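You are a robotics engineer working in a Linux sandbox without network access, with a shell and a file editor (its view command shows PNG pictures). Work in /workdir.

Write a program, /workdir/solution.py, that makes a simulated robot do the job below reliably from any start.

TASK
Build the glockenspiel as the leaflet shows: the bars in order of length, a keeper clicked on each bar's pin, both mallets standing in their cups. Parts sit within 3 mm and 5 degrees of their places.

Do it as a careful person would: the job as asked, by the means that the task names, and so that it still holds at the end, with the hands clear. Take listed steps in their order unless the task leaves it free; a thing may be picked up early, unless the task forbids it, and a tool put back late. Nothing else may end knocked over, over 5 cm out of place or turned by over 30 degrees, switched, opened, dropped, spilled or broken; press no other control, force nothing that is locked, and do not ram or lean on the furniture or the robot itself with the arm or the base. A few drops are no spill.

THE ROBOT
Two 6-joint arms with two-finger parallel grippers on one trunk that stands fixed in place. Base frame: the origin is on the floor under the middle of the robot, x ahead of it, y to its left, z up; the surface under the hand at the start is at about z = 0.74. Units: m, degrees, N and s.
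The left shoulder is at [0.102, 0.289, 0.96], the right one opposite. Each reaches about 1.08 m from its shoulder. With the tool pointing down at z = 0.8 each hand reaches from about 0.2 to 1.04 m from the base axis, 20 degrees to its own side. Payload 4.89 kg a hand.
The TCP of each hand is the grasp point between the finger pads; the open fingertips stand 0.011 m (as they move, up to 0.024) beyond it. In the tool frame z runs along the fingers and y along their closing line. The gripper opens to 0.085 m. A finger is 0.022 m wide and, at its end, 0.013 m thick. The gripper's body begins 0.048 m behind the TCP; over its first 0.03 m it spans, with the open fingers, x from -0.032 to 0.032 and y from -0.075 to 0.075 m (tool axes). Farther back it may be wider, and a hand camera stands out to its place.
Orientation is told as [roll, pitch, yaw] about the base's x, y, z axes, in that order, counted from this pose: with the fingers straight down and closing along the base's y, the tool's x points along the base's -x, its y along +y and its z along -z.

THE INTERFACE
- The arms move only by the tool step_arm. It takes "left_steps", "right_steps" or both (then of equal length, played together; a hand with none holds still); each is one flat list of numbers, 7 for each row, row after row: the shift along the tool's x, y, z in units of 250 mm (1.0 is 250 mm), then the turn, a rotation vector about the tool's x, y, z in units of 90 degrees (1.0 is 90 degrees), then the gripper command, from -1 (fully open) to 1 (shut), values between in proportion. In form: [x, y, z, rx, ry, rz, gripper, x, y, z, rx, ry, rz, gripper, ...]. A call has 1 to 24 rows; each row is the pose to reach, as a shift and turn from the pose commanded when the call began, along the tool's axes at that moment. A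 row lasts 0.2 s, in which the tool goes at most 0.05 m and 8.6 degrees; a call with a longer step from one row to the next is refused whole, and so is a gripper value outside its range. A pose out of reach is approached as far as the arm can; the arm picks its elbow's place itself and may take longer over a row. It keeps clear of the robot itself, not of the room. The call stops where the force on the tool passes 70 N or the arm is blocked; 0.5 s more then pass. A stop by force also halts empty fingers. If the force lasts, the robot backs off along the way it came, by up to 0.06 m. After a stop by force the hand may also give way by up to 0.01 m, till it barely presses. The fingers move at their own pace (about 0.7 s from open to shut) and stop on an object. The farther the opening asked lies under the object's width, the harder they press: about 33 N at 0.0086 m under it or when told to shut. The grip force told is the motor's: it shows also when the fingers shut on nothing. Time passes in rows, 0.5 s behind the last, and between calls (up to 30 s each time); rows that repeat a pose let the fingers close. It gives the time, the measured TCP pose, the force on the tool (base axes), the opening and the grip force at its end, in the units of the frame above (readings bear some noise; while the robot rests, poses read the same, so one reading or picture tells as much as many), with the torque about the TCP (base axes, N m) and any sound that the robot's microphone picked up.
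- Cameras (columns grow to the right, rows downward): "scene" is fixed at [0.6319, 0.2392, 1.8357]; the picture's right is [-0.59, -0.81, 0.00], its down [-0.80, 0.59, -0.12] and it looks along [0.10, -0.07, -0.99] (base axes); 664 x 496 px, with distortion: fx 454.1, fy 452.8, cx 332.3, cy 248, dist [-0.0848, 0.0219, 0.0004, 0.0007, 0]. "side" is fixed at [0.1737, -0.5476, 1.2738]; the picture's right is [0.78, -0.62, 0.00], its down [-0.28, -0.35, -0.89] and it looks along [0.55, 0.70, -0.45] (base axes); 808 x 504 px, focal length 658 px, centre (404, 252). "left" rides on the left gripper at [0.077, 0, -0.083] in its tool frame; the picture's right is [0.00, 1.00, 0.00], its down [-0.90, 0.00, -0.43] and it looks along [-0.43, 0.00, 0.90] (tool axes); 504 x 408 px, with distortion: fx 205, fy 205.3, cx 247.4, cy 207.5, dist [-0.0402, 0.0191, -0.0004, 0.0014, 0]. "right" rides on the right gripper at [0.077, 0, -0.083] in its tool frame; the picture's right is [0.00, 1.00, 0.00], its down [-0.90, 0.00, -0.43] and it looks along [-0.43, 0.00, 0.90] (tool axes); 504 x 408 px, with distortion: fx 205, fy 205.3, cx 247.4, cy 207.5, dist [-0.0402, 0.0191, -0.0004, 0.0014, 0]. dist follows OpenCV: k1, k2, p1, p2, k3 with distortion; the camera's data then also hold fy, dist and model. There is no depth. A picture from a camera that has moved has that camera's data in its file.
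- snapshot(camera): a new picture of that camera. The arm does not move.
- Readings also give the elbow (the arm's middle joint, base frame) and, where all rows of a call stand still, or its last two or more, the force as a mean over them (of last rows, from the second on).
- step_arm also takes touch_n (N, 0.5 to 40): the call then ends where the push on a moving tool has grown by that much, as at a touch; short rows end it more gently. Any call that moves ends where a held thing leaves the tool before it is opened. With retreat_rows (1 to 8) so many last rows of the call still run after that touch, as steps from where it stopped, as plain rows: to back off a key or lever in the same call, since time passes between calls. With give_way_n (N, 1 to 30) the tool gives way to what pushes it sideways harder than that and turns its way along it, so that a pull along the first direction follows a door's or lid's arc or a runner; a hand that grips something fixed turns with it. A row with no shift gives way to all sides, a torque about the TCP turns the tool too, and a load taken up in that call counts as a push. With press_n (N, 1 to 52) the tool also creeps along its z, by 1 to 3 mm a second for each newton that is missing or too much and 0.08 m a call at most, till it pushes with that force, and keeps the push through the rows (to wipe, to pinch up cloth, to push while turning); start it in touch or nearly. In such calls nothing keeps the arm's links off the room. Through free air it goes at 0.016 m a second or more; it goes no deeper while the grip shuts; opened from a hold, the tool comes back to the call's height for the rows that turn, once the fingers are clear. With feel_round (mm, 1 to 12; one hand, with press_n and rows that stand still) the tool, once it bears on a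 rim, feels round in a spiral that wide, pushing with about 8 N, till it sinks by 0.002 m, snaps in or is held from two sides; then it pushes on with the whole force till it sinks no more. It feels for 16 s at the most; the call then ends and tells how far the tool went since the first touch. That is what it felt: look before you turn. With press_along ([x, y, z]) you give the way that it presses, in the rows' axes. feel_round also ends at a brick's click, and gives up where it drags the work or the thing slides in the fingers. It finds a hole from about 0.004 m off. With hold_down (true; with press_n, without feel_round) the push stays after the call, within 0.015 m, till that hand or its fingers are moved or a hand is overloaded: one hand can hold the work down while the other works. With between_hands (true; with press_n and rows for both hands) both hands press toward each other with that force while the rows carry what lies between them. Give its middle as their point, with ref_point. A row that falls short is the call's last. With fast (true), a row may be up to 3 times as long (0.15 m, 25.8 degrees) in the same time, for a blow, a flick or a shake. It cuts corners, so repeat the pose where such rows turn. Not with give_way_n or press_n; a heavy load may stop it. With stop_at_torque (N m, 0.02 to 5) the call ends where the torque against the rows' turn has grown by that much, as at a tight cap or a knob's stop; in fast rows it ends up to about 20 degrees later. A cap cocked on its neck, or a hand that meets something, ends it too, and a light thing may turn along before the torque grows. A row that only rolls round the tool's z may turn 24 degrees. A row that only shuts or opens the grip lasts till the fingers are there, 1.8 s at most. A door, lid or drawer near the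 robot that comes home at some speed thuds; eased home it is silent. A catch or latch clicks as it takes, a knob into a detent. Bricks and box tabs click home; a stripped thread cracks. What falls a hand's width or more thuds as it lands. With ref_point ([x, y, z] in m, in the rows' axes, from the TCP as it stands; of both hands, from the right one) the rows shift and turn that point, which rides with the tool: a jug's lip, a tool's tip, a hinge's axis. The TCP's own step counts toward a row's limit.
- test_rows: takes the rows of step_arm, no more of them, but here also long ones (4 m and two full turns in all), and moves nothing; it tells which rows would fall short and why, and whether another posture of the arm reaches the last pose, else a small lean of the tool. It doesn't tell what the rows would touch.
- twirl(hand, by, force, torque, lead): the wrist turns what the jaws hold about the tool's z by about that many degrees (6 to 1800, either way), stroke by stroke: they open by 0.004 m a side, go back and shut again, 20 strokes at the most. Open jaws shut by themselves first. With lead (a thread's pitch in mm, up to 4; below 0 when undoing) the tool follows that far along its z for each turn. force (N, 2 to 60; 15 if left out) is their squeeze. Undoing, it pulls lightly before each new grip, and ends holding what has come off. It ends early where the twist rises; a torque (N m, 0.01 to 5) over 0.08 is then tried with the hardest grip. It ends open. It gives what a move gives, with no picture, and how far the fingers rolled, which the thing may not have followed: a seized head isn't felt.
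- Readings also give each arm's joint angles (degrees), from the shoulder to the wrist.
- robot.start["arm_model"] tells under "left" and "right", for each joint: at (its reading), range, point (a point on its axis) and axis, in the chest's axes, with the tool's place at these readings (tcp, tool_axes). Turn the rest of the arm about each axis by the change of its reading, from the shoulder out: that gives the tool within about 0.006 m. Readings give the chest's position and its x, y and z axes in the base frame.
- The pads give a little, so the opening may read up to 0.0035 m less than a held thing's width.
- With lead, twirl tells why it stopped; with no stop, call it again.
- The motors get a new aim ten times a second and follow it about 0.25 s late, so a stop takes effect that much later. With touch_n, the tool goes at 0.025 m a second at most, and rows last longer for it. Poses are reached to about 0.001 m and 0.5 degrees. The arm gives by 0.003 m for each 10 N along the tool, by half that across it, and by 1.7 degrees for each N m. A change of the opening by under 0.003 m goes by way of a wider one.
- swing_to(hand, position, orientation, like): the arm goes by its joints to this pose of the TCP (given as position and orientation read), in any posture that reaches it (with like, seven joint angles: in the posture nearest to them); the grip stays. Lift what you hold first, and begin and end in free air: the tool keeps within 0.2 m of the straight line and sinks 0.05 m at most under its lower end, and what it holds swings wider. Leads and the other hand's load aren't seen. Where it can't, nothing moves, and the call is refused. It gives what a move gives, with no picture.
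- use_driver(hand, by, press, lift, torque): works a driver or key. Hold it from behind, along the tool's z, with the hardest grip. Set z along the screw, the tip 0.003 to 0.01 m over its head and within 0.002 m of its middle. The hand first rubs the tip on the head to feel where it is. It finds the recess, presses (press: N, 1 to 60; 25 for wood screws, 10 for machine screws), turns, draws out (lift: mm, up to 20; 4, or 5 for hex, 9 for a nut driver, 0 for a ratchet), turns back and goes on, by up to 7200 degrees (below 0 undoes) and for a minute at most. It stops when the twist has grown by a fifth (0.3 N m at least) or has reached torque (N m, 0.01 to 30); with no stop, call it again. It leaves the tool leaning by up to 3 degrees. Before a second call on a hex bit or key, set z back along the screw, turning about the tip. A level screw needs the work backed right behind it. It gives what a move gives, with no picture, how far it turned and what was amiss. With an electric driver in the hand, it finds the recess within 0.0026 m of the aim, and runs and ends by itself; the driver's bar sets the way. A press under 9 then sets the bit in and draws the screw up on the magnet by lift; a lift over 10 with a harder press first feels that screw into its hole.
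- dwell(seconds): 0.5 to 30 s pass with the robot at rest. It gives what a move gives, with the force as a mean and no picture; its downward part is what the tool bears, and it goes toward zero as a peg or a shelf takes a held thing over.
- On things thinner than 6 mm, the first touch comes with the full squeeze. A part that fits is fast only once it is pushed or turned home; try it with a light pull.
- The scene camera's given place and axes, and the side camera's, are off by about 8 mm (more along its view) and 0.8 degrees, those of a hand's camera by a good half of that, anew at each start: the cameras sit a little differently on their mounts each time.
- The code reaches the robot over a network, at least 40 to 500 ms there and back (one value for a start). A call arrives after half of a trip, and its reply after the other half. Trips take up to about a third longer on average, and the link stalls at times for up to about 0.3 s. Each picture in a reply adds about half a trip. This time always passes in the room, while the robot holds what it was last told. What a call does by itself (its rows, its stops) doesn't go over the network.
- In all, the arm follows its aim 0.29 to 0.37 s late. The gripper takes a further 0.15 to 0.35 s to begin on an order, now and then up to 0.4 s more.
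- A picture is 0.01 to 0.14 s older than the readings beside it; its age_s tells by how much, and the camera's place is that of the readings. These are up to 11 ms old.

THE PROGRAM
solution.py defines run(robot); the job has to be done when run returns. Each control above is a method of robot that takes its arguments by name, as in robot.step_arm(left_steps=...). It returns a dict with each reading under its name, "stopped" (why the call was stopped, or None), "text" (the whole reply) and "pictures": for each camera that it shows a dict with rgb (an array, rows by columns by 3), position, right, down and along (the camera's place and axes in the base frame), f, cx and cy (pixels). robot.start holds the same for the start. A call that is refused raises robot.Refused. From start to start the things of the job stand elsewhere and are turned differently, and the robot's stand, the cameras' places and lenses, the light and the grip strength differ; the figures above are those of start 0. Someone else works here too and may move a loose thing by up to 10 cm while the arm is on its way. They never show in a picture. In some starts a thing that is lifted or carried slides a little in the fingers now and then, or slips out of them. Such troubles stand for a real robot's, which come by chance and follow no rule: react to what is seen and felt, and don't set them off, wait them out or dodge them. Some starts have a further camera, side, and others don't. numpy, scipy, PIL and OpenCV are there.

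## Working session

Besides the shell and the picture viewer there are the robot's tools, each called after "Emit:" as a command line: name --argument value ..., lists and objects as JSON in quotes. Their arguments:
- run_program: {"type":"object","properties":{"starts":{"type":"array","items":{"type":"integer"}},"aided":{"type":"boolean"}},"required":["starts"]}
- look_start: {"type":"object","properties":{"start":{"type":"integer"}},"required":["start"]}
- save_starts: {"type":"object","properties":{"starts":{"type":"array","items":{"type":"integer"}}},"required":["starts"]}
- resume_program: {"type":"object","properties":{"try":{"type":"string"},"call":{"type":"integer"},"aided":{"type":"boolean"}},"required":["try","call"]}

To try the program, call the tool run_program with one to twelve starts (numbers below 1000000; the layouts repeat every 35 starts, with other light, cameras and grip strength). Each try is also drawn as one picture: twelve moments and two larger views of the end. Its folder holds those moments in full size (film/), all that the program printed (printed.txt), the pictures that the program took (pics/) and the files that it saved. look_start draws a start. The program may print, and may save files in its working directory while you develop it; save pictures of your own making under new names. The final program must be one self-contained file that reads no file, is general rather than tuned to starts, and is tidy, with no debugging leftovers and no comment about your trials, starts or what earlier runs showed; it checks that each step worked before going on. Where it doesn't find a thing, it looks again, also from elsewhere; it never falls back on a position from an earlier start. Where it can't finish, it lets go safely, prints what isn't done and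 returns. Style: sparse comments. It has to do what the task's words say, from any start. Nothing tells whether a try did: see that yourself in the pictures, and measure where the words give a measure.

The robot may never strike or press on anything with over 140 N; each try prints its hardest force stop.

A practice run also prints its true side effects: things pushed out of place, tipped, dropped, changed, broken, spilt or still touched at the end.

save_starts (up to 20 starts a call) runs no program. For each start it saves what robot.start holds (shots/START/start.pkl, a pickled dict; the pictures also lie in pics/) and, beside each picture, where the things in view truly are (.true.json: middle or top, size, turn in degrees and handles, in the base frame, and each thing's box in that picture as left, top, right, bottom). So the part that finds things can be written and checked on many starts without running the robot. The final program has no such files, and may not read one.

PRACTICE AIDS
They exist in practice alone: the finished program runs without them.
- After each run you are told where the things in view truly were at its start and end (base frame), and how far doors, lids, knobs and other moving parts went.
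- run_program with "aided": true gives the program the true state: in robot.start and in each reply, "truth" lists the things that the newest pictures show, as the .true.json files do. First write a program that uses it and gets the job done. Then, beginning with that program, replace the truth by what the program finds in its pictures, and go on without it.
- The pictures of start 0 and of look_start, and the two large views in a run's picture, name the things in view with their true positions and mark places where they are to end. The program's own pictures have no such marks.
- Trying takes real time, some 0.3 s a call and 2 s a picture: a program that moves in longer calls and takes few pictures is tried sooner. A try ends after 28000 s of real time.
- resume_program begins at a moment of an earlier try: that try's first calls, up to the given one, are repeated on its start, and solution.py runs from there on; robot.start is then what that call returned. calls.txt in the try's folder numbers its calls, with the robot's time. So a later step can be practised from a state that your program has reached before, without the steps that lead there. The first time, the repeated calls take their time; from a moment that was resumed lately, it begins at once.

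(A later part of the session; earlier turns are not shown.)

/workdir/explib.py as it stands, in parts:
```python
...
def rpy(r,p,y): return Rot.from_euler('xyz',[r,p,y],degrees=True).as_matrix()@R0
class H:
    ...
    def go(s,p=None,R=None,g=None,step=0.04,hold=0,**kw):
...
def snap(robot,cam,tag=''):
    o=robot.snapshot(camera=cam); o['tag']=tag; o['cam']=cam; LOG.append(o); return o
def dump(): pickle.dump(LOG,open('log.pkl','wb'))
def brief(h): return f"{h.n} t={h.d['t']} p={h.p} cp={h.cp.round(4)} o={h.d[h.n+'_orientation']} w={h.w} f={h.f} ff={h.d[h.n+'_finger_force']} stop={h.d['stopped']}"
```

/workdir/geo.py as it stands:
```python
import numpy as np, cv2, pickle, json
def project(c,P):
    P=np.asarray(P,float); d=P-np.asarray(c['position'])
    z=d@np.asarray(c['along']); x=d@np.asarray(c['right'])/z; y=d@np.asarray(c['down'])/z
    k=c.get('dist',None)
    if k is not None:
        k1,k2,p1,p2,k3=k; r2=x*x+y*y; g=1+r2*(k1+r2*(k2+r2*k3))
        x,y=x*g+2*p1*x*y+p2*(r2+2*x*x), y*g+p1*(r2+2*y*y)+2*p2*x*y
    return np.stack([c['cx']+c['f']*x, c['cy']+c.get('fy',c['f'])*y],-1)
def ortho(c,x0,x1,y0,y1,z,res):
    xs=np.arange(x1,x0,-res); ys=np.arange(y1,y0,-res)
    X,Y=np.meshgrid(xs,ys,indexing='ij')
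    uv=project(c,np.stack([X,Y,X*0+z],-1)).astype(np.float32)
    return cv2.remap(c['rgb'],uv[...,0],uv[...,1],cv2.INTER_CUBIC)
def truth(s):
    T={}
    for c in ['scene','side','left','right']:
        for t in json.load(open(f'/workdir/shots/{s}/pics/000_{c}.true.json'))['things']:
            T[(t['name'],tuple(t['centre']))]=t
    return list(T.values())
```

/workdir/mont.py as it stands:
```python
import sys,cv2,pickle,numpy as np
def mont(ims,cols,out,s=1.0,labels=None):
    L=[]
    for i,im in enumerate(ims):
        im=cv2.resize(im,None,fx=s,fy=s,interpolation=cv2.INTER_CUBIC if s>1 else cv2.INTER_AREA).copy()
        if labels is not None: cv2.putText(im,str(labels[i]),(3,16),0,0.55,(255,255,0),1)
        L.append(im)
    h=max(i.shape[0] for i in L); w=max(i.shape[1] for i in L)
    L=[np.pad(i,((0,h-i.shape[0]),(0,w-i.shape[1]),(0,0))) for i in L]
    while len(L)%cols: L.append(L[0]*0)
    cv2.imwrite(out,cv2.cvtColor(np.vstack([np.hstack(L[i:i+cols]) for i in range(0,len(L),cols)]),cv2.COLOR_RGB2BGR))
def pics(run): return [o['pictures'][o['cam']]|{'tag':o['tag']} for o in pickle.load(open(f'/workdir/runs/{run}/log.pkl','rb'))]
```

View /workdir/my/a.png

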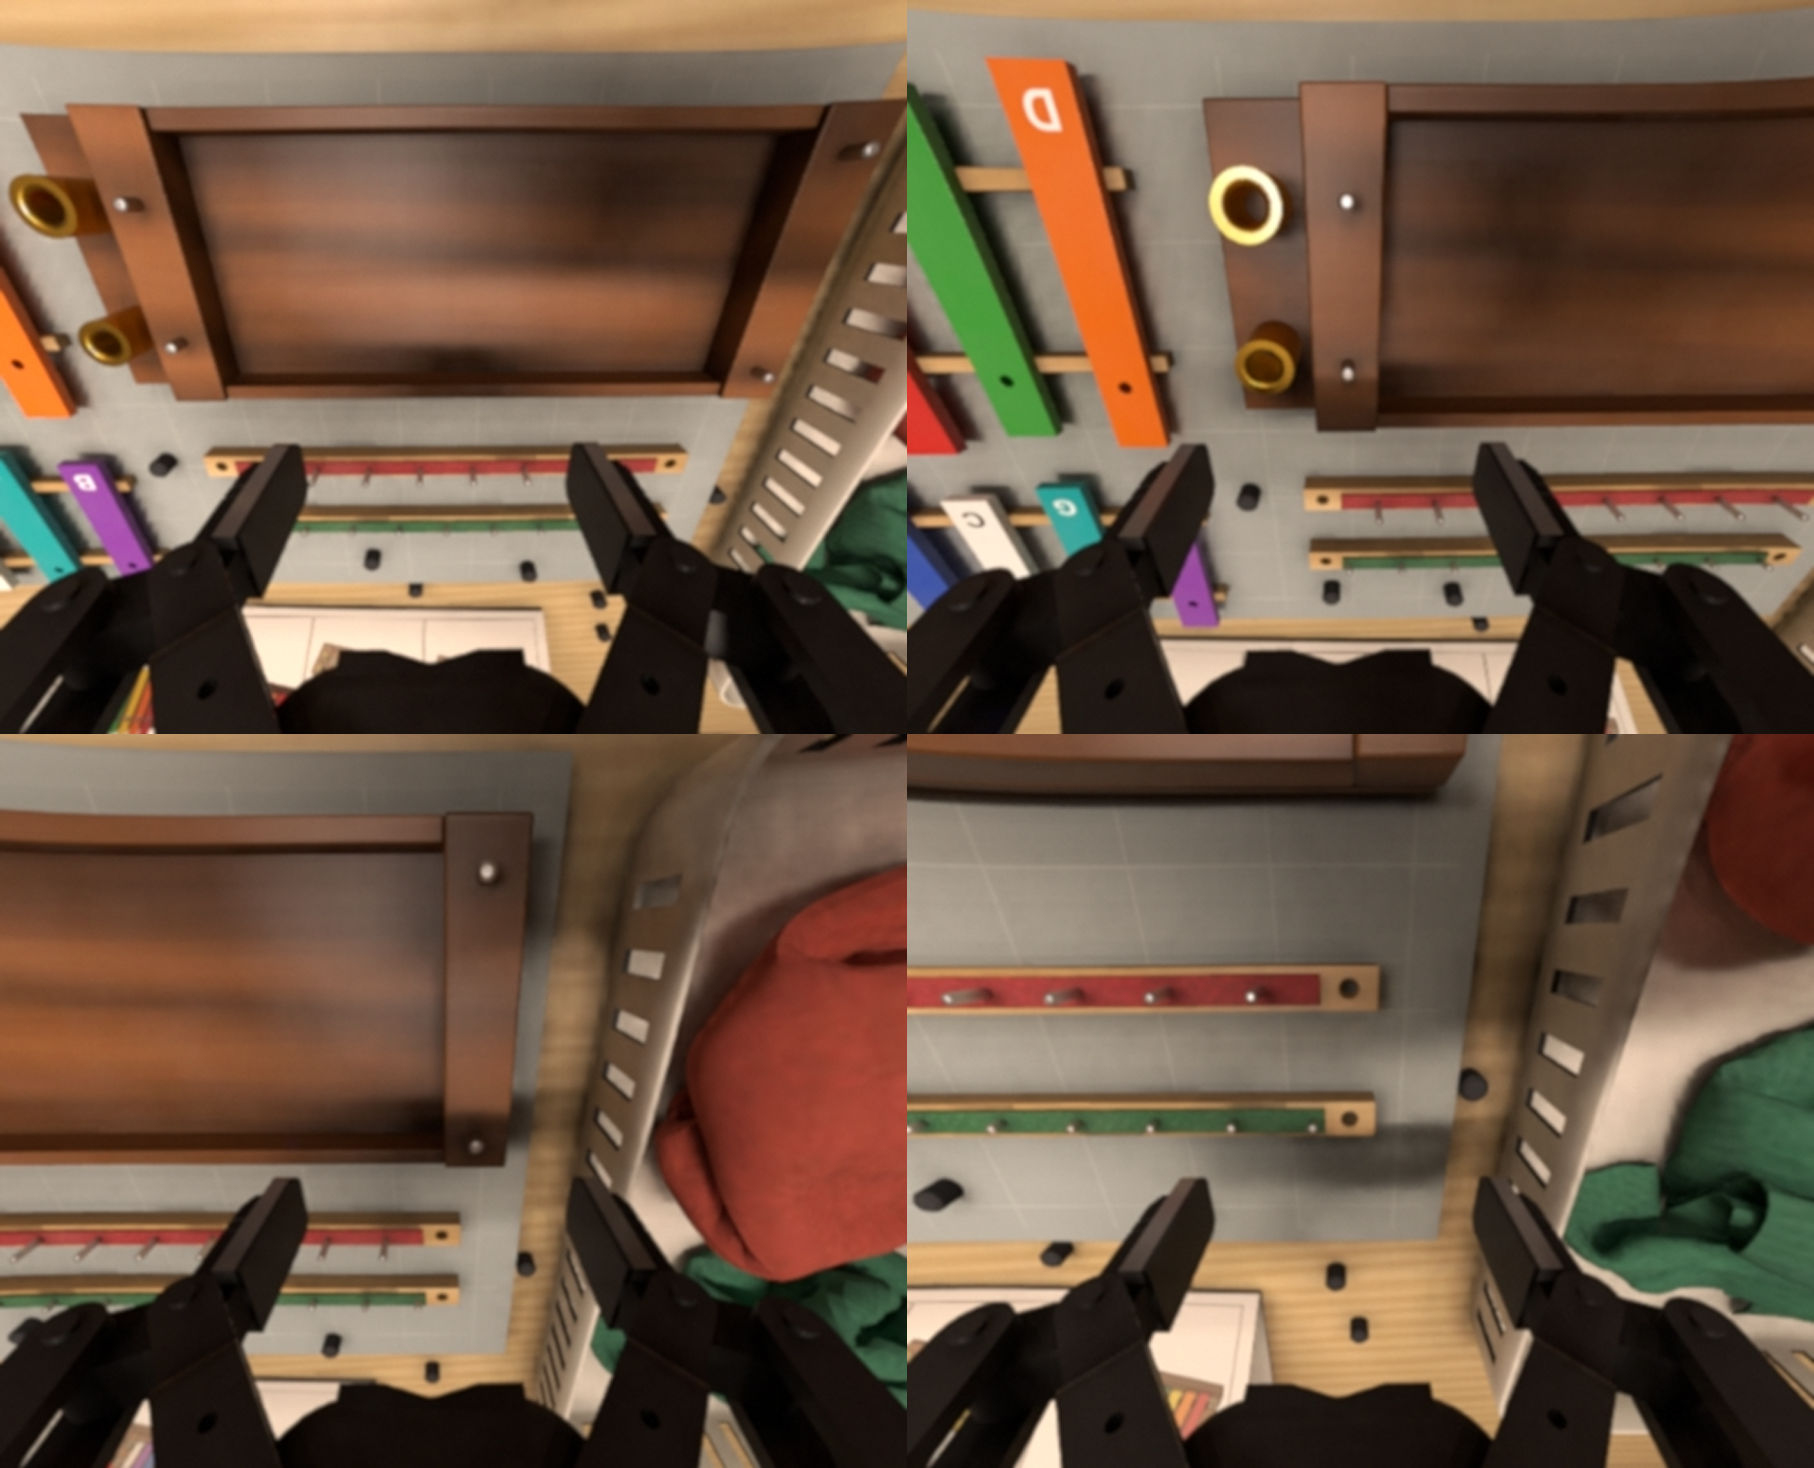

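View /workdir/my/b.png

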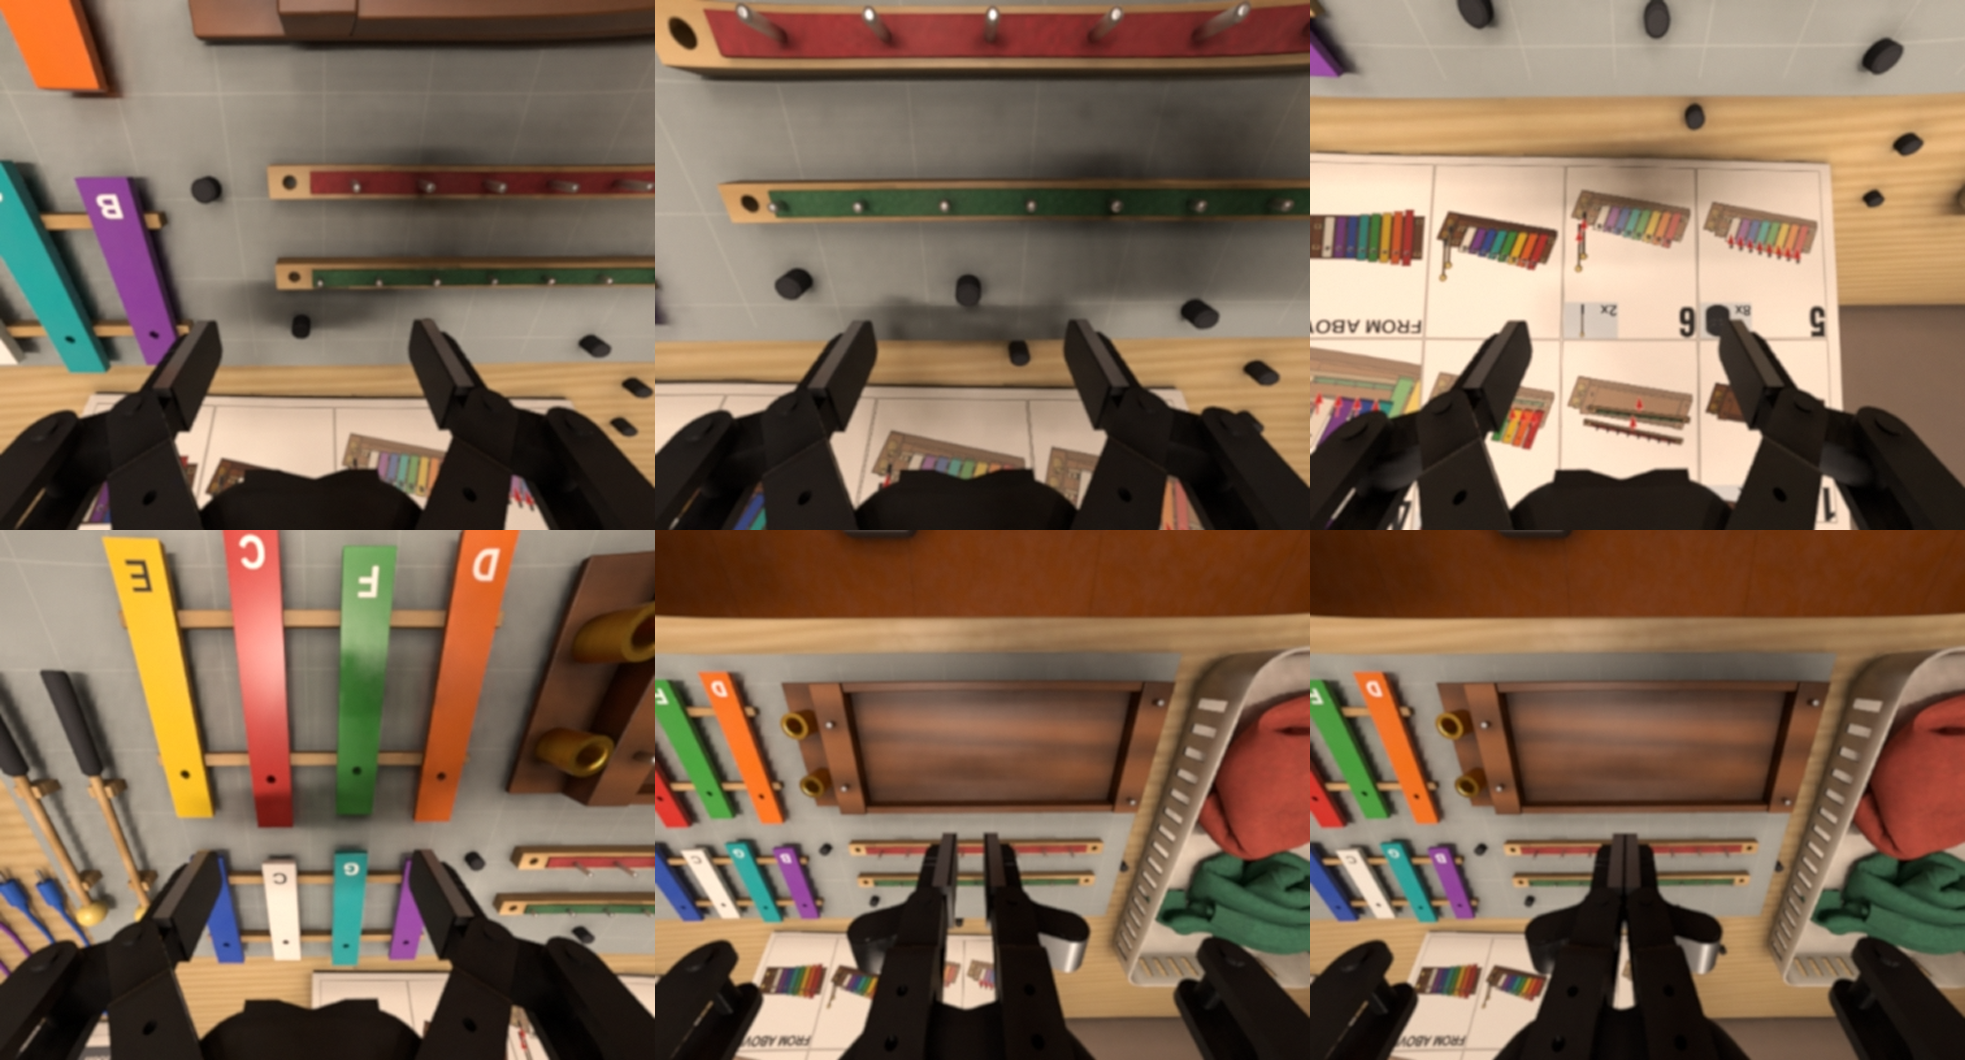

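```bash
cd /workdir; python3 - <<'E'
from geo import *
from mont import *
rows=[]
for s in range(35):
    d=pickle.load(open(f'shots/{s}/start.pkl','rb'))
    for c in ('left','right'):
        p=d['pictures'][c]; g=cv2.cvtColor(p['rgb'],cv2.COLOR_RGB2GRAY).astype(np.float32)
        g1=cv2.GaussianBlur(g,(0,0),0.6); g2=cv2.GaussianBlur(g,(0,0),2)
        m=lambda g:np.percentile(np.hypot(*np.gradient(g)),99.5)
        n=np.median(np.abs(g-cv2.GaussianBlur(g,(0,0),1.5))[20:80,20:480])
        rows.append((s,c,m(g1)/m(g2),n,g.mean(),p['f'],p['cx'],p['cy'],p['dist'][0],p['rgb'].shape))
rows.sort(key=lambda r:-r[2])
for r in rows[:5]+rows[-3:]: print(r[0],r[1],np.round(r[2:9],3),r[9])
a=np.array([r[2:9] for r in rows]); print(a.min(0),a.max(0))
sel=rows[:2]+rows[-2:]+sorted(rows,key=lambda r:r[4])[:2]+sorted(rows,key=lambda r:-r[4])[:1]+sorted(rows,key=lambda r:-r[3])[:1]
mont([pickle.load(open(f'shots/{r[0]}/start.pkl','rb'))['pictures'][r[1]]['rgb'] for r in sel],4,'my/a.png',1.0,[r[:2] for r in sel])
E
```

```text
22 right [ 2.3150e+00  7.9400e-01  9.7283e+01  2.0500e+02  2.4740e+02  2.0750e+02
 -4.0000e-02] (408, 504, 3)
34 right [ 2.3140e+00  7.4100e-01  8.8686e+01  2.0500e+02  2.4740e+02  2.0750e+02
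 -4.0000e-02] (408, 504, 3)
30 right [ 2.3060e+00  7.9200e-01  9.5581e+01  2.0500e+02  2.4740e+02  2.0750e+02
 -4.0000e-02] (408, 504, 3)
21 right [ 2.2670e+00  7.0900e-01  7.7652e+01  2.0500e+02  2.4740e+02  2.0750e+02
 -4.0000e-02] (408, 504, 3)
9 left [ 2.24000e+00  7.51000e-01  1.04616e+02  2.05000e+02  2.47400e+02
  2.07500e+02 -4.00000e-02] (408, 504, 3)
21 left [ 1.6700e+00  5.6200e-01  6.8221e+01  2.0500e+02  2.4740e+02  2.0750e+02
 -4.0000e-02] (408, 504, 3)
26 left [ 1.6560e+00  5.9500e-01  8.6065e+01  2.0500e+02  2.4740e+02  2.0750e+02
 -4.0000e-02] (408, 504, 3)
0 left [ 1.6010e+00  5.2100e-01  7.9117e+01  2.0500e+02  2.4740e+02  2.0750e+02
 -4.0000e-02] (408, 504, 3)
[ 1.60091484e+00  5.10544777e-01  6.57830887e+01  2.05000000e+02
  2.47400000e+02  2.07500000e+02 -4.02000000e-02] [ 2.31518698e+00  8.45104218e-01  1.17949326e+02  2.05000000e+02
  2.47400000e+02  2.07500000e+02 -4.02000000e-02]
```

View /workdir/my/a.png

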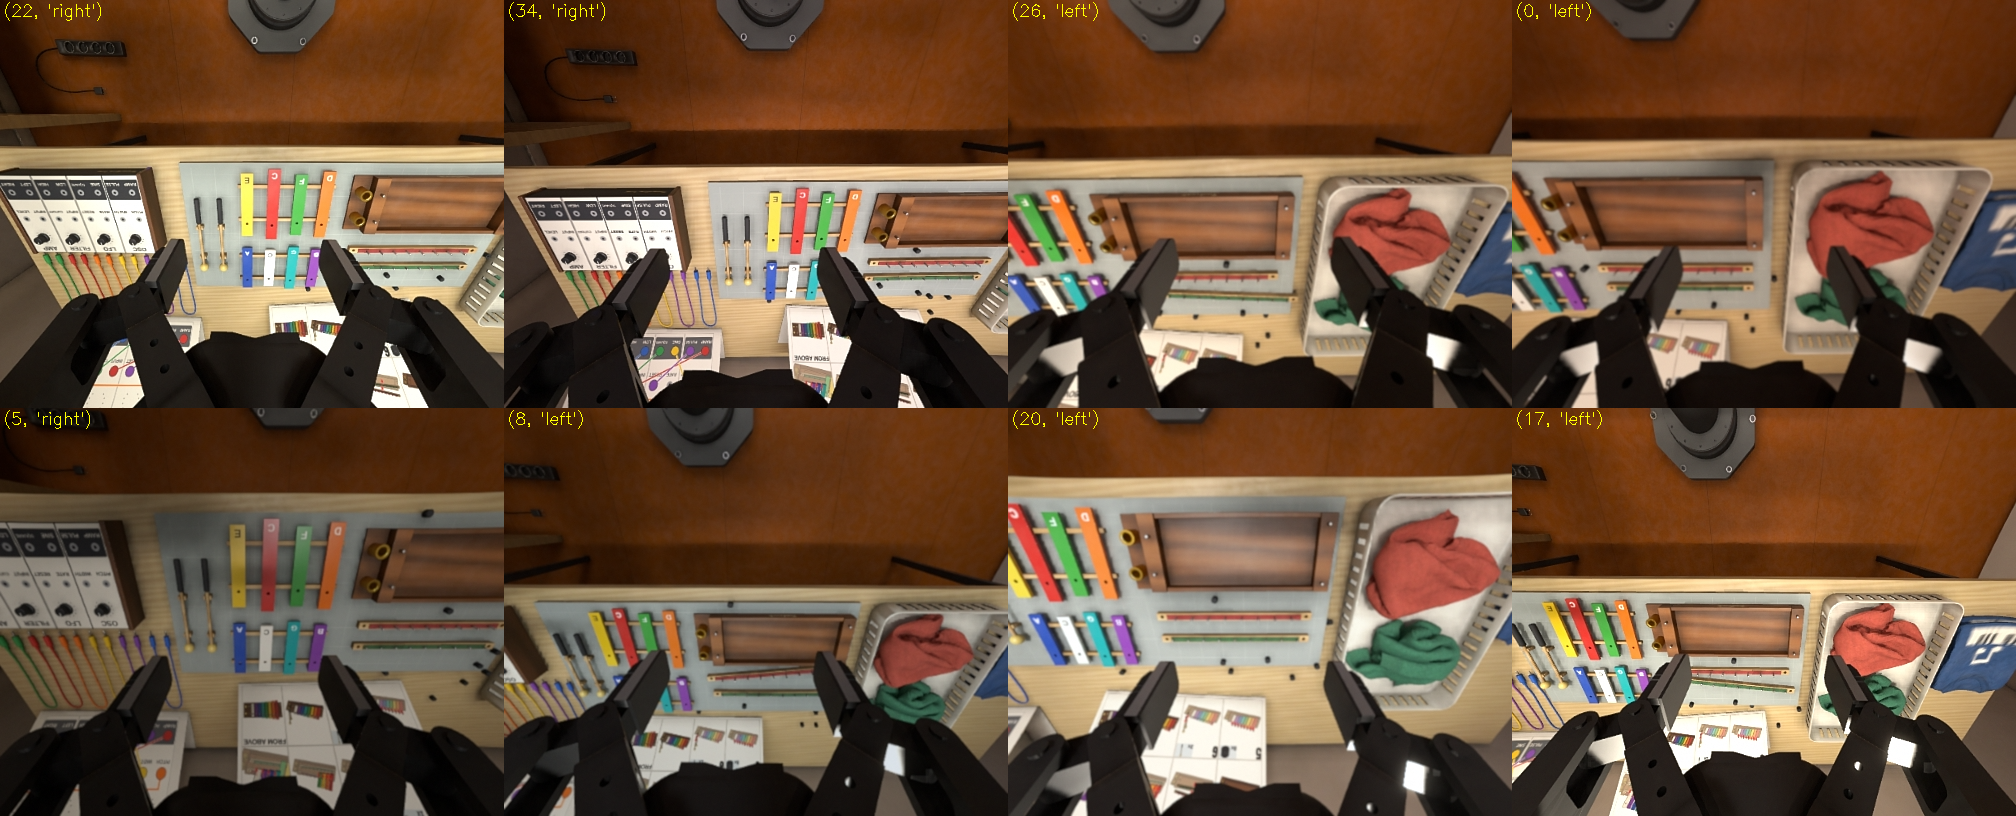

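```bash
cd /workdir; cat > e2.py <<'E'
def view(h,robot,target,yaw,pitch,roll,dist,tag,up=0.15):
    R=Rot.from_euler('z',yaw,degrees=True).as_matrix()@rpy(roll,pitch,0)
    d=np.array([-0.43,0,0.903])+up*np.array([0.903,0,0.43]); d/=np.linalg.norm(d)
    p=np.array(target)-R@(np.array([0.077,0,-0.083])+dist*d)
    top=max(h.cp[2],p[2],0.86)
    h.go([h.cp[0],h.cp[1],top]); h.go([p[0],p[1],top],R); h.go(p,R,hold=2)
    o=snap(robot,h.n,tag); o['reading']=h.d; print(tag,brief(h))
def run(robot):
    L=H(robot,'left'); Rr=H(robot,'right')
    Rr.go([0.5,-0.55,1.05])
    b=[0.72,-0.14,0.767]
    for yaw,pitch,roll,d in [(0,0,0,0.27),(0,20,0,0.2),(-70,0,0,0.2),(-140,15,0,0.22),(60,10,0,0.22),(0,-25,0,0.22),(0,0,-25,0.22)]:
        view(L,robot,b,yaw,pitch,roll,d,'bars')
    for t in ([0.655,0.03,0.785],[0.655,0.335,0.785]):
        for yaw,pitch,roll,d in [(0,15,0,0.16),(0,-30,0,0.17),(-80,-25,0,0.19),(70,0,0,0.19)]:
            view(L,robot,t,yaw,pitch,roll,d,'frame')
    view(L,robot,[0.655,0.18,0.78],0,15,0,0.22,'frame')
    for t in ([0.80,0.06,0.765],[0.80,0.175,0.765],[0.80,0.29,0.765]):
        for yaw,pitch,roll,d in [(0,15,0,0.145),(0,-25,0,0.18)]:
            view(L,robot,t,yaw,pitch,roll,d,'rail')
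    view(L,robot,[0.80,0.06,0.765],-80,0,0,0.16,'rail')
    view(L,robot,[0.92,0.23,0.75],0,0,0,0.16,'keeper')
    L.go([0.6,0.4,1.0],rpy(0,0,0))
    for yaw,pitch,roll,d in [(0,0,0,0.27),(0,20,0,0.2),(-70,0,0,0.2),(140,15,0,0.22),(60,10,0,0.22),(0,-25,0,0.22),(0,0,25,0.22)]:
        view(Rr,robot,b,yaw,pitch,roll,d,'bars')
    for yaw,pitch,roll,d in [(0,10,0,0.16),(90,10,0,0.15),(90,-30,0,0.19),(0,-25,0,0.2)]:
        view(Rr,robot,[0.74,-0.32,0.767],yaw,pitch,roll,d,'mallet')
    dump(); print('x'*3000)
E
sed -i "s/; print('x'\*3000)//" e2.py; cat explib.py e2.py > solution.py
```

```text
(no output)
```

Emit:
run_program --starts '[17]'

```text
start 17: the program ran to its end; ended at 155 s after 142 calls; force stops 1, the hardest at 86 N; side effects: none; picture: runs/005_start17/film.png
truly, at the start (base frame, m): glockenspiel frame middle [0.655, 0.171, 0.772], turned -90.0 degrees; red felt rail middle [0.78, 0.175, 0.767], turned -90.0 degrees; green felt rail middle [0.829, 0.195, 0.762], turned -96.0 degrees; red note bar middle [0.66, -0.179, 0.764], turned -90.0 degrees; orange note bar middle [0.66, -0.065, 0.764], turned -90.0 degrees; yellow note bar middle [0.66, -0.236, 0.764], turned -90.0 degrees; green note bar middle [0.66, -0.122, 0.764], turned -90.0 degrees; teal note bar middle [0.838, -0.122, 0.764], turned -90.0 degrees; blue note bar middle [0.838, -0.236, 0.764], turned -90.0 degrees; purple note bar middle [0.838, -0.065, 0.764], turned -90.0 degrees; white note bar middle [0.838, -0.179, 0.764], turned -90.0 degrees; mallet middle [0.741, -0.297, 0.767], turned -90.0 degrees; mallet middle [0.741, -0.347, 0.767], turned -90.0 degrees; bar keeper middle [0.938, 0.376, 0.746], turned 36.0 degrees; bar keeper middle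 [0.922, 0.231, 0.746], turned -158.0 degrees; bar keeper middle [0.743, 0.058, 0.758], turned -29.0 degrees
truly, at the end (base frame, m): glockenspiel frame middle [0.655, 0.171, 0.772], turned -90.0 degrees; red felt rail middle [0.78, 0.175, 0.767], turned -90.0 degrees; green felt rail middle [0.829, 0.195, 0.762], turned -96.0 degrees; red note bar middle [0.66, -0.179, 0.764], turned -90.0 degrees; orange note bar middle [0.66, -0.065, 0.764], turned -90.0 degrees; yellow note bar middle [0.66, -0.236, 0.764], turned -90.0 degrees; green note bar middle [0.66, -0.122, 0.764], turned -90.0 degrees; teal note bar middle [0.838, -0.122, 0.764], turned -90.0 degrees; blue note bar middle [0.838, -0.236, 0.764], turned -90.0 degrees; purple note bar middle [0.838, -0.065, 0.764], turned -90.0 degrees; white note bar middle [0.838, -0.179, 0.764], turned -90.0 degrees; mallet middle [0.741, -0.297, 0.767], turned -90.0 degrees; mallet middle [0.741, -0.347, 0.767], turned -90.0 degrees; bar keeper middle [0.938, 0.376, 0.746], turned 36.0 degrees; bar keeper middle [0.922, 0.231, 0.746], turned -158.0 degrees; bar keeper middle [0.743, 0.058, 0.758], turned -29.0 degrees
45] cp=[0.7846 0.06   0.8562] o=[49.9, -22.0, -133.0] w=0.085 f=[-0.4  0.6  0.6] ff=0.0 stop=None
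rail left t=87.1 p=[ 0.6071 -0.4331  0.8617] cp=[0.848  0.175  0.8098] o=[45.2, 5.3, -103.6] w=0.085 f=[-0.7  0.8  0.2] ff=0.1 stop=None
rail left t=91.1 p=[ 0.605  -0.3581  0.8873] cp=[0.7846 0.175  0.8562] o=[50.0, -22.2, -133.2] w=0.085 f=[-0.6  0.   0.4] ff=0.1 stop=None
rail left t=94.6 p=[ 0.645  -0.4262  0.9605] cp=[0.848  0.29   0.8098] o=[44.9, 0.1, -108.9] w=0.085 f=[ 0.4 -0.1 -0.7] ff=0.0 stop=None
rail left t=98.9 p=[ 0.6484 -0.3493  0.9793] cp=[0.7846 0.29   0.8562] o=[52.7, -27.0, -139.7] w=0.085 f=[0.  0.  0.4] ff=0.0 stop=None
rail left t=104.1 p=[ 0.4772 -0.3182  0.7871] cp=[0.8053 0.0301 0.8351] o=[23.9, 41.7, 174.0] w=0.085 f=[-0.3  1.1  0. ] ff=0.2 stop=None
keeper left t=109.0 p=[ 0.5484 -0.4955  0.9425] cp=[0.9504 0.23   0.8201] o=[46.2, -10.6, -119.8] w=0.085 f=[-0.5 -0.1  0.5] ff=0.1 stop=None
bars right t=116.8 p=[ 0.6983 -0.1844  1.0518] cp=[ 0.7184 -0.14    0.9423] o=[2.8, -1.5, 2.9] w=0.0778 f=[-25.  -49.9   1.8] ff=0.1 stop=None
bars right t=119.8 p=[ 0.7241 -0.1731  1.0056] cp=[ 0.7747 -0.14    0.8624] o=[3.0, 6.1, 3.4] w=0.0852 f=[-3.  -3.5 -0.8] ff=0.1 stop=None
bars right t=124.6 p=[ 0.6719 -0.1927  1.0079] cp=[ 0.7264 -0.1576  0.8753] o=[13.1, -2.6, -67.8] w=0.0852 f=[0.  0.4 0.5] ff=0.0 stop=None
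bars right t=130.1 p=[ 0.6421 -0.1657  1.0127] cp=[ 0.6852 -0.1108  0.8868] o=[7.2, 23.4, -161.4] w=0.0852 f=[ 0.2 -0.8 -0.4] ff=0.1 stop=None
bars right t=133.1 p=[ 0.6415 -0.1664  1.0159] cp=[ 0.7374 -0.1098  0.8903] o=[7.2, 23.4, -161.4] w=0.0852 f=[ 0.3 -0.8  0. ] ff=0.1 stop=None
bars right t=136.2 p=[ 0.6446 -0.1675  1.015 ] cp=[ 0.6778 -0.14    0.888 ] o=[6.8, 23.1, -162.1] w=0.0852 f=[1.  0.  0.1] ff=0.0 stop=None
bars right t=139.2 p=[ 0.6446 -0.1661  1.0088] cp=[ 0.7329 -0.1939  0.8825] o=[7.3, 24.1, -161.4] w=0.0852 f=[-0.5  0.1 -1.2] ff=0.1 stop=None
mallet right t=142.6 p=[ 0.6275 -0.1292  0.9673] cp=[ 0.7821 -0.32    0.8307] o=[-1.4, 27.4, -161.0] w=0.0852 f=[-0.2 -0.1 -0.2] ff=0.0 stop=None
mallet right t=147.9 p=[ 0.6826 -0.1564  0.9658] cp=[ 0.74   -0.2767  0.8208] o=[17.8, 10.6, -68.0] w=0.0852 f=[ 0.1 -0.8  0.3] ff=0.0 stop=None
mallet right t=151.5 p=[ 0.6577 -0.1231  1.007 ] cp=[ 0.74   -0.3506  0.8634] o=[17.8, -9.6, -74.1] w=0.0852 f=[ 0.1 -0.2 -0.4] ff=0.0 stop=None
mallet right t=154.5 p=[ 0.656  -0.1273  1.0141] cp=[ 0.7112 -0.32    0.8731] o=[18.1, -10.1, -75.0] w=0.0852 f=[-1.5  0.5 -3.6] ff=0.0 stop=None
```

```bash
cd /workdir; head -12 runs/005_start17/printed.txt | cut -c1-200; python3 - <<'E'
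import pickle
L=pickle.load(open('runs/005_start17/log.pkl','rb'))
for o in L[:8]+L[24:26]:
    t=o['reading']['text'].split('\n'); print([l for l in t if not l.startswith(('left_','right_','chest','t:'))], o['reading']['left_joint angles'])
E
grep -v -E "s (step_arm|snapshot)$" runs/005_start17/calls.txt | head
```

```text
bars left t=8.4 p=[ 0.7017 -0.1098  0.9421] cp=[ 0.7184 -0.14    0.9423] o=[-0.1, -0.2, -0.1] w=0.085 f=[-0.3  0.2 -0.2] ff=0.0 stop=None
bars left t=12.0 p=[ 0.747  -0.1099  0.8638] cp=[ 0.7747 -0.14    0.8624] o=[-0.4, 10.6, -0.1] w=0.085 f=[ 0.3 -0.4 -0.4] ff=0.0 stop=None
bars left t=16.9 p=[ 0.6961 -0.1287  0.8675] cp=[ 0.7264 -0.1576  0.8753] o=[8.9, -3.5, -70.4] w=0.085 f=[-0.3 -0.2 -0.2] ff=0.1 stop=None
bars left t=21.5 p=[ 0.6539 -0.1416  0.8719] cp=[ 0.6852 -0.1692  0.8868] o=[6.7, 22.0, -137.7] w=0.085 f=[-0.4 -0.4 -0.7] ff=0.0 stop=None
bars left t=26.3 p=[ 0.6733 -0.1168  0.8793] cp=[ 0.7374 -0.1098  0.8903] o=[-6.7, 21.2, 150.8] w=0.085 f=[0.6 0.5 0. ] ff=0.0 stop=None
bars left t=29.4 p=[ 0.6742 -0.1189  0.8775] cp=[ 0.6778 -0.14    0.888 ] o=[-7.3, 20.8, 150.6] w=0.085 f=[-0.2 -0.1  0.2] ff=0.0 stop=None
bars left t=33.2 p=[ 0.6215 -0.1453  0.8303] cp=[ 0.7329 -0.0861  0.8825] o=[-34.6, 45.6, 145.9] w=0.085 f=[-0.2 -0.5 -0.5] ff=0.1 stop=None
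frame left t=37.0 p=[ 0.6103 -0.2691  0.8109] cp=[0.7025 0.03   0.8448] o=[-13.2, 60.1, 141.4] w=0.085 f=[-0.8 -0.5 -0.3] ff=0.0 stop=None
frame left t=41.0 p=[ 0.6341 -0.2916  0.8736] cp=[0.639  0.03   0.8677] o=[-6.7, 15.7, 150.9] w=0.085 f=[ 0.1  0.  -0.5] ff=0.0 stop=None
frame left t=44.5 p=[ 0.6172 -0.2905  0.882 ] cp=[0.6512 0.0518 0.8837] o=[-19.4, 13.1, 135.7] w=0.085 f=[-0.6 -0.6  0. ] ff=0.1 stop=None
frame left t=51.1 p=[ 0.6101 -0.2962  0.8752] cp=[0.6624 0.0504 0.8838] o=[37.9, -20.5, -83.7] w=0.085 f=[-0.4 -0.6  1.9] ff=0.0 stop=None
frame left t=54.6 p=[ 0.6481 -0.4067  0.9307] cp=[0.7025 0.335  0.8448] o=[45.2, 5.5, -103.5] w=0.085 f=[0.5 0.1 1.1] ff=0.0 stop=None
["left joints allow a turn about the tool's z of: [200.0, -140.0]"] [30.3, 51.1, 0.0, 45.2, 96.5, 90.0, 30.2]
["left joints allow a turn about the tool's z of: [200.0, -140.0]"] [27.3, 71.2, 0.0, 15.8, 77.7, 84.8, 26.8]
["left joints allow a turn about the tool's z of: [130.0, -210.0]"] [33.0, 51.1, 0.0, 59.0, 118.3, 94.9, -37.4]
["left joints allow a turn about the tool's z of: [70.0, -270.0]"] [40.0, 49.0, 0.0, 65.4, 124.6, 110.7, -100.9]
["left joints allow a turn about the tool's z of: [0.0, -350.0]"] [34.3, 43.7, 0.0, 76.8, 141.1, 98.5, -175.3]
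["left joints allow a turn about the tool's z of: [0.0, -350.0]"] [34.5, 44.2, 0.0, 75.9, 140.2, 99.0, -175.2]
["left joints allow a turn about the tool's z of: [0.0, -340.0]"] [47.6, 55.3, 0.0, 83.0, 175.6, 133.6, -167.0]
["left joints allow a turn about the tool's z of: [0.0, -350.0]"] [48.5, 64.6, 0.0, 75.3, 198.4, 111.6, -174.7]
['right hand out of reach, approached as far as the arm can: row 1 (row 1: the arm would meet the other arm; short by 0.036 m and 0.0 degrees)', "right joints allow a turn about the tool's z of: [160.0, -180.0]"] [27.7, 33.9, 0.0, 70.6, 150.3, 81.3, -88.6]
['right hand out of reach, approached as far as the arm can: row 2 (row 2: the arm would meet the other arm; short by 0.019 m and 2.0 degrees)', "right joints allow a turn about the tool's z of: [170.0, -180.0]", 'stops so far: 1, the hardest at 86 N'] [27.3, 34.3, 0.0, 70.2, 151.0, 81.5, -89.1]
```

```bash
mkdir -p /workdir/src; cd /workdir; cat > src/a_base.py <<'E'
"""Builds the glockenspiel: two rails, eight bars, eight keepers, two mallets."""
import itertools

import cv2
import numpy as np
from scipy.optimize import least_squares
from scipy.spatial.transform import Rotation

MM = 0.001
UP = np.array([0.0, 0.0, 1.0])
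DOWNWARD = np.diag([-1.0, 1.0, -1.0])


class Trouble(Exception):
    """A step did not work."""


# ---------------------------------------------------------------- geometry

def unit(v):
    v = np.asarray(v, float)
    return v / np.maximum(np.linalg.norm(v, axis=-1, keepdims=True), 1e-12)


def dist(a, b=0.0):
    return float(np.linalg.norm(np.subtract(a, b)))


def rot(vector):
    return cv2.Rodrigues(np.array(vector, float))[0]


def rotvec(R):
    return Rotation.from_matrix(R).as_rotvec()


def about(axis, degrees):
    return rot(unit(axis) * np.radians(degrees))


def between(a, b):
    """Rotation vector of the shortest turn from direction a to direction b."""
    a, b = unit(a), unit(b)
    c = np.cross(a, b)
    if dist(c) < 1e-9 and a @ b < 0:
        return np.pi * unit(np.cross(a, [0.6, 0.8, 0.0]))
    return unit(c) * np.arctan2(dist(c), a @ b)


def angle(a, b):
    return float(np.degrees(np.arccos(np.clip(unit(a) @ unit(b), -1, 1))))


def wrap(degrees, period=360.0):
    return (degrees + period / 2) % period - period / 2


def bearing(v):
    return float(np.degrees(np.arctan2(v[1], v[0])))


class Pose:
    def __init__(self, p=(0, 0, 0), R=np.eye(3)):
        self.p, self.R = np.array(p, float), np.array(R, float)

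    def __matmul__(self, other):
        return Pose(self.R @ other.p + self.p, self.R @ other.R)

    def __call__(self, points):
        return np.asarray(points, float) @ self.R.T + self.p

    def inv(self):
        return Pose(-self.R.T @ self.p, self.R.T)

    def shifted(self, by):
        return Pose(self.p + by, self.R)

    def raised(self, by):
        return self.shifted(UP * by)

    def at_height(self, z):
        return self.raised(z - self.p[2])

    def nudged(self, x):
        """Shifted by x[:3] and turned by x[3:] in its own axes."""
        return self @ Pose(x[:3], rot(x[3:6]))

    def turn_to(self, other):
        return float(np.degrees(dist(rotvec(self.R.T @ other.R))))

    @property
    def yaw(self):
        return bearing(self.R[:, 0])

    @property
    def tilt(self):
        return angle(self.R[:, 2], UP)


def flat(x, y, z, yaw=0.0):
    return Pose([x, y, z], about(UP, yaw))


def tool_axes(yaw=0.0, pitch=0.0, roll=0.0):
    """Fingers down, turned by yaw; a positive pitch lifts the camera, a negative one lowers it."""
    return about(UP, yaw) @ about([0, 1, 0], pitch) @ about([1, 0, 0], roll) @ DOWNWARD


E
cat > src/b_arm.py <<'E'
# ---------------------------------------------------------------- arms

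class Kinematics:
    JOINTS = [0, 1, 3, 4, 5, 6]

    def __init__(self, model, chest):
        pick = lambda key: np.array(model[key], float)[self.JOINTS]
        self.zero, self.limits = pick("at"), pick("range")
        self.points, self.axes = chest(pick("point")), unit(pick("axis")) @ chest.R.T
        axes = np.array(model["tool_axes"], float).T
        self.tool = chest @ Pose(model["tcp"], Rotation.from_matrix(axes).as_matrix())

    def forward(self, q):
        T, points, axes = Pose(), [], []
        for turn, point, axis in zip(np.radians(q - self.zero), self.points, self.axes):
            points.append(T(point))
            axes.append(T.R @ axis)
            R = rot(axis * turn)
            T = T @ Pose(point - R @ point, R)
        return T @ self.tool, np.array(points), np.array(axes)

    def solve(self, goal, elbow=9.0):
        """Joint angles for a pose with the elbow up, or None."""
        q = self.zero.copy()
        out = goal.p - 0.24 * goal.R[:, 2] - self.points[0]
        if dist(out) > 0.94:
            return None
        swing = wrap(bearing(out) - bearing(self.tool.p - self.points[0]))
        q[0] += swing * self.axes[0, 2]
        for step in range(40):
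            T, points, axes = self.forward(q)
            if step == 0:
                spin = rotvec(T.R.T @ rot(between(goal.R[:, 2], T.R[:, 2])) @ goal.R)[2]
                q[5] += np.degrees(spin) * np.sign(axes[5] @ T.R[:, 2])
                continue
            error = np.r_[goal.p - T.p, 0.3 * rotvec(goal.R @ T.R.T)]
            if dist(error) < 3e-4:
                q[5] = wrap(q[5])
                inside = (q > self.limits[:, 0] + 4).all() and (q < self.limits[:, 1] - 4).all()
                return q if inside and q[2] > elbow and 20 < q[4] < 160 else None
            J = np.vstack([np.cross(axes, T.p - points).T, 0.3 * axes.T])
            change = np.degrees(J.T @ np.linalg.solve(J @ J.T + 2e-5 * np.eye(6), error))
            q += change * min(1.0, 25.0 / np.abs(change).max())
            q[2] = max(q[2], 3.0)
        return None


class Arm:
    FULL = 0.085

    def __init__(self, robot, name):
        self.robot, self.name = robot, name
        start = robot.start
        chest = Pose(start["chest position"], np.array(start["chest axes"], float).T)
        self.kin = Kinematics(start["arm_model"][name], chest)
        self.side = 1 if name == "left" else -1
        self.note(start)
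        self.opening = self.FULL if self.width > 0.08 else self.width

    def note(self, reply):
        read = lambda key: reply[f"{self.name}_{key}"]
        R = Rotation.from_euler("xyz", read("orientation"), degrees=True).as_matrix() @ DOWNWARD
        self.pose = Pose(read("position"), R)
        self.force = np.array(read("force"), float)
        self.width, self.squeeze = read("gripper_width"), read("finger_force")
        self.joints = np.array(read("joint angles"), float)[Kinematics.JOINTS]
        self.stopped, self.text = reply["stopped"], reply["text"]

    def reaches(self, pose, elbow=9.0):
        return self.kin.solve(pose, elbow) is not None

    def _heading(self, pose, q):
        """Lean and yaw of the tool, the yaw unwrapped as the wrist has to turn."""
        lean = between(-UP, pose.R[:, 2])
        yaw = bearing((rot(lean).T @ pose.R @ DOWNWARD)[:, 0])
        wrist = self.side * (q[5] - q[0])
        return np.r_[lean, np.radians(wrist + wrap(yaw - wrist))]

    def path(self, stops, speed=0.2, turning=38.0, start=None):
        """The rows from the present pose through the stops."""
        rows, here = [], start or self.pose
        heading = self._heading(here, self.joints if start is None else self.kin.solve(start, 3))
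        for stop in stops:
            q = self.kin.solve(stop, 4)
            if q is None:
                raise Trouble(f"the {self.name} hand does not reach {stop.p.round(3)}")
            goal = self._heading(stop, q)
            turn = np.degrees(dist(goal[:3], heading[:3]) + abs(goal[3] - heading[3]))
            n = int(np.ceil(5 * max(dist(stop.p, here.p) / speed, turn / turning, 0.01)))
            for s in np.arange(1, n + 1) / n:
                h = heading + s * (goal - heading)
                rows.append(Pose(here.p + s * (stop.p - here.p), rot(h[:3]) @ rot(UP * h[3]) @ DOWNWARD))
            here, heading = stop, goal
        return rows

    def play(self, rows, **options):
        base = self.pose
        grip = float(np.clip(1 - 2 * self.opening / self.FULL, -1, 1))
        while rows:
            part, rows, steps = rows[:24], rows[24:], []
            for row in part:
                change = base.inv() @ row
                steps += [*(change.p / 0.25), *(rotvec(change.R) / (np.pi / 2)), grip]
            self.note(self.robot.step_arm(**{f"{self.name}_steps": [float(s) for s in steps]}, **options))
            base = part[-1]
            if self.stopped or "out of reach" in self.text:
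                return False
        return True

    def move(self, *stops, speed=0.2, turning=38.0, **options):
        return self.play(self.path(stops, speed, turning), **options)

    def settle(self, goal, within=0.2 * MM, tries=3):
        for _ in range(tries):
            if dist(goal.p, self.pose.p) < within and self.pose.turn_to(goal) < 0.3:
                break
            self.move(goal, speed=0.05)

    def grip(self, opening):
        self.opening = opening
        self.play([self.pose])


E
cat > dev_util.py <<'E'
import pickle,time
LOG=[]
def snap(robot,cam,tag='',arm=None):
    o=robot.snapshot(camera=cam); o['tag']=tag; o['cam']=cam; o.pop('truth',None)
    if arm: o['tool']=(arm.pose.p,arm.pose.R,arm.width)
    LOG.append(o); return o
def dump(): pickle.dump(LOG,open('log.pkl','wb'))
def brief(h): return f"{h.name} p={h.pose.p} w={h.width} f={h.force} sq={h.squeeze} stop={h.stopped} {[l for l in h.text.splitlines() if not l.startswith(('left','right','chest','stops so','stopped'))]}"
E
cat > e2.py <<'E'
def view(h,robot,target,yaw,pitch,roll,d_,tag,up=0.15):
    R=tool_axes(yaw,pitch,roll)
    d=unit(np.array([-0.43,0,0.903])+up*np.array([0.903,0,0.43]))
    G=Pose(np.array(target)-R@(np.array([0.077,0,-0.083])+d_*d),R)
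    if not h.reaches(G): print('skip',tag,yaw,pitch,roll); return
    top=max(min(h.pose.p[2],0.9),G.p[2],0.86)
    try: ok=h.move(h.pose.at_height(max(top,h.pose.p[2])),G.at_height(top),G)
    except Trouble as e: print(e); return
    errs=[(h.pose.p-G.p)*1e3]
    if tag=='frame':
        for i in range(3): h.move(G); errs.append((h.pose.p-G.p)*1e3)
    snap(robot,h.name,tag,h); print(tag,ok,yaw,pitch,roll,np.round(errs,1).tolist(),round(h.pose.turn_to(G),2),np.abs(h.joints-h.kin.solve(G)).max().round(1))
def run(robot):
    L=Arm(robot,'left'); Rr=Arm(robot,'right')
    Rr.move(Pose([0.5,-0.55,1.05],tool_axes()))
    L.move(Pose([0.6,0.2,0.95],tool_axes()))
    b=[0.68,-0.10,0.767]
    for yaw,pitch,roll,d in [(0,0,0,0.25),(0,15,-15,0.2),(-70,0,0,0.2),(-140,15,0,0.22),(60,0,0,0.22),(0,-25,0,0.22),(0,0,-25,0.22)]:
        view(L,robot,b,yaw,pitch,roll,d,'bars')
    for t in ([0.655,0.03,0.785],[0.655,0.335,0.785]):
        for yaw,pitch,roll,d in [(0,15,0,0.16),(0,-30,0,0.17),(-80,-25,0,0.19),(70,0,0,0.19)]:
            view(L,robot,t,yaw,pitch,roll,d,'frame')
    view(L,robot,[0.655,0.18,0.78],0,15,0,0.22,'frame')
    for t in ([0.80,0.06,0.765],[0.80,0.175,0.765],[0.80,0.29,0.765]):
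        for yaw,pitch,roll,d in [(0,10,0,0.145),(0,-25,0,0.18)]:
            view(L,robot,t,yaw,pitch,roll,d,'rail')
    view(L,robot,[0.80,0.06,0.765],-80,0,0,0.16,'rail')
    view(L,robot,[0.92,0.23,0.75],0,0,0,0.16,'keeper')
    L.move(Pose([0.55,0.55,1.0],tool_axes()))
    Rr.move(Pose([0.6,-0.3,0.95],tool_axes()))
    b=[0.72,-0.14,0.767]
    for yaw,pitch,roll,d in [(0,0,0,0.27),(0,20,0,0.2),(-70,0,0,0.2),(140,15,0,0.22),(60,10,0,0.22),(0,-25,0,0.22),(0,0,25,0.22)]:
        view(Rr,robot,b,yaw,pitch,roll,d,'bars')
    for yaw,pitch,roll,d in [(0,10,0,0.16),(90,10,0,0.15),(90,-30,0,0.19),(0,-25,0,0.2)]:
        view(Rr,robot,[0.74,-0.32,0.767],yaw,pitch,roll,d,'mallet')
    dump()
E
cat src/a_base.py src/b_arm.py dev_util.py e2.py > solution.py
python3 - <<'E'
exec(open('/workdir/solution.py').read())
class Rb: start=pickle.load(open('/workdir/shots/17/start.pkl','rb'))
for n in ('left','right'):
    A=Arm(Rb,n); t=time.time()
    print(A.joints, A.kin.solve(A.pose))
    for p,e in [([0.6605,0.2693,0.9499],(0,0,0)),([0.7017,-0.1098,0.9421],(0,0,0)),([0.7,0,0.85],(60,0,0)),([0.7,0,0.85],(-140,0,0)),([0.7,0,0.85],(0,-65,0))]:
        P=Pose(p,tool_axes(*e)); q=A.kin.solve(P); print(n,e,None if q is None else (q.round(1),np.degrees(A._heading(P,q)).round(), A.side*(q[5]-q[0]).round()))
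    print(time.time()-t)
E
```

```text
[  4.1  -5.3 101.   95.7  90.    4.1] [  4.11006191  -5.33       101.04        95.72        90.
   4.13589853]
left (0, 0, 0) (array([  1.6,  20.5,  94.5, 115.1,  90. ,   1.6]), array([ 0., -0.,  0.,  0.]), np.float64(0.0))
left (0, 0, 0) (array([30.3, 51.2, 45. , 96.2, 90. , 30.3]), array([ 0., -0.,  0., -0.]), np.float64(0.0))
left (60, 0, 0) (array([ 23.2,  44.9,  70.7, 115.6,  90. ,  83.2]), array([ 0., -0.,  0., 60.]), np.float64(60.0))
left (-140, 0, 0) (array([  23.2,   44.9,   70.7,  115.6,   90. , -116.8]), array([   0.,   -0.,    0., -140.]), np.float64(-140.0))
left (0, -65, 0) (array([ 31.9,  54.1,  97.5, 212.8, 118.7,  14.8]), array([  0., -65.,   0.,   0.]), np.float64(-17.0))
0.02884531021118164
[ 7.8  9.9 89.1 99.  90.   7.8] [ 7.83702898  9.93       89.12       99.05       90.          7.81546278]
right (0, 0, 0) None
right (0, 0, 0) (array([ 15. ,  33. ,  76.8, 109.7,  90. ,  15. ]), array([ 0., -0.,  0., -0.]), np.float64(0.0))
right (60, 0, 0) (array([ 23.2,  44.9,  70.6, 115.5,  90. , -36.8]), array([ 0., -0.,  0., 60.]), np.float64(60.0))
right (-140, 0, 0) (array([ 23.2,  44.9,  70.6, 115.5,  90. , 163.2]), array([   0.,   -0.,    0., -140.]), np.float64(-140.0))
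right (0, -65, 0) (array([ 32. ,  54.1,  97.5, 212.7, 118.6,  14.8]), array([  0., -65.,   0.,   0.]), np.float64(17.0))
0.018935203552246094
```

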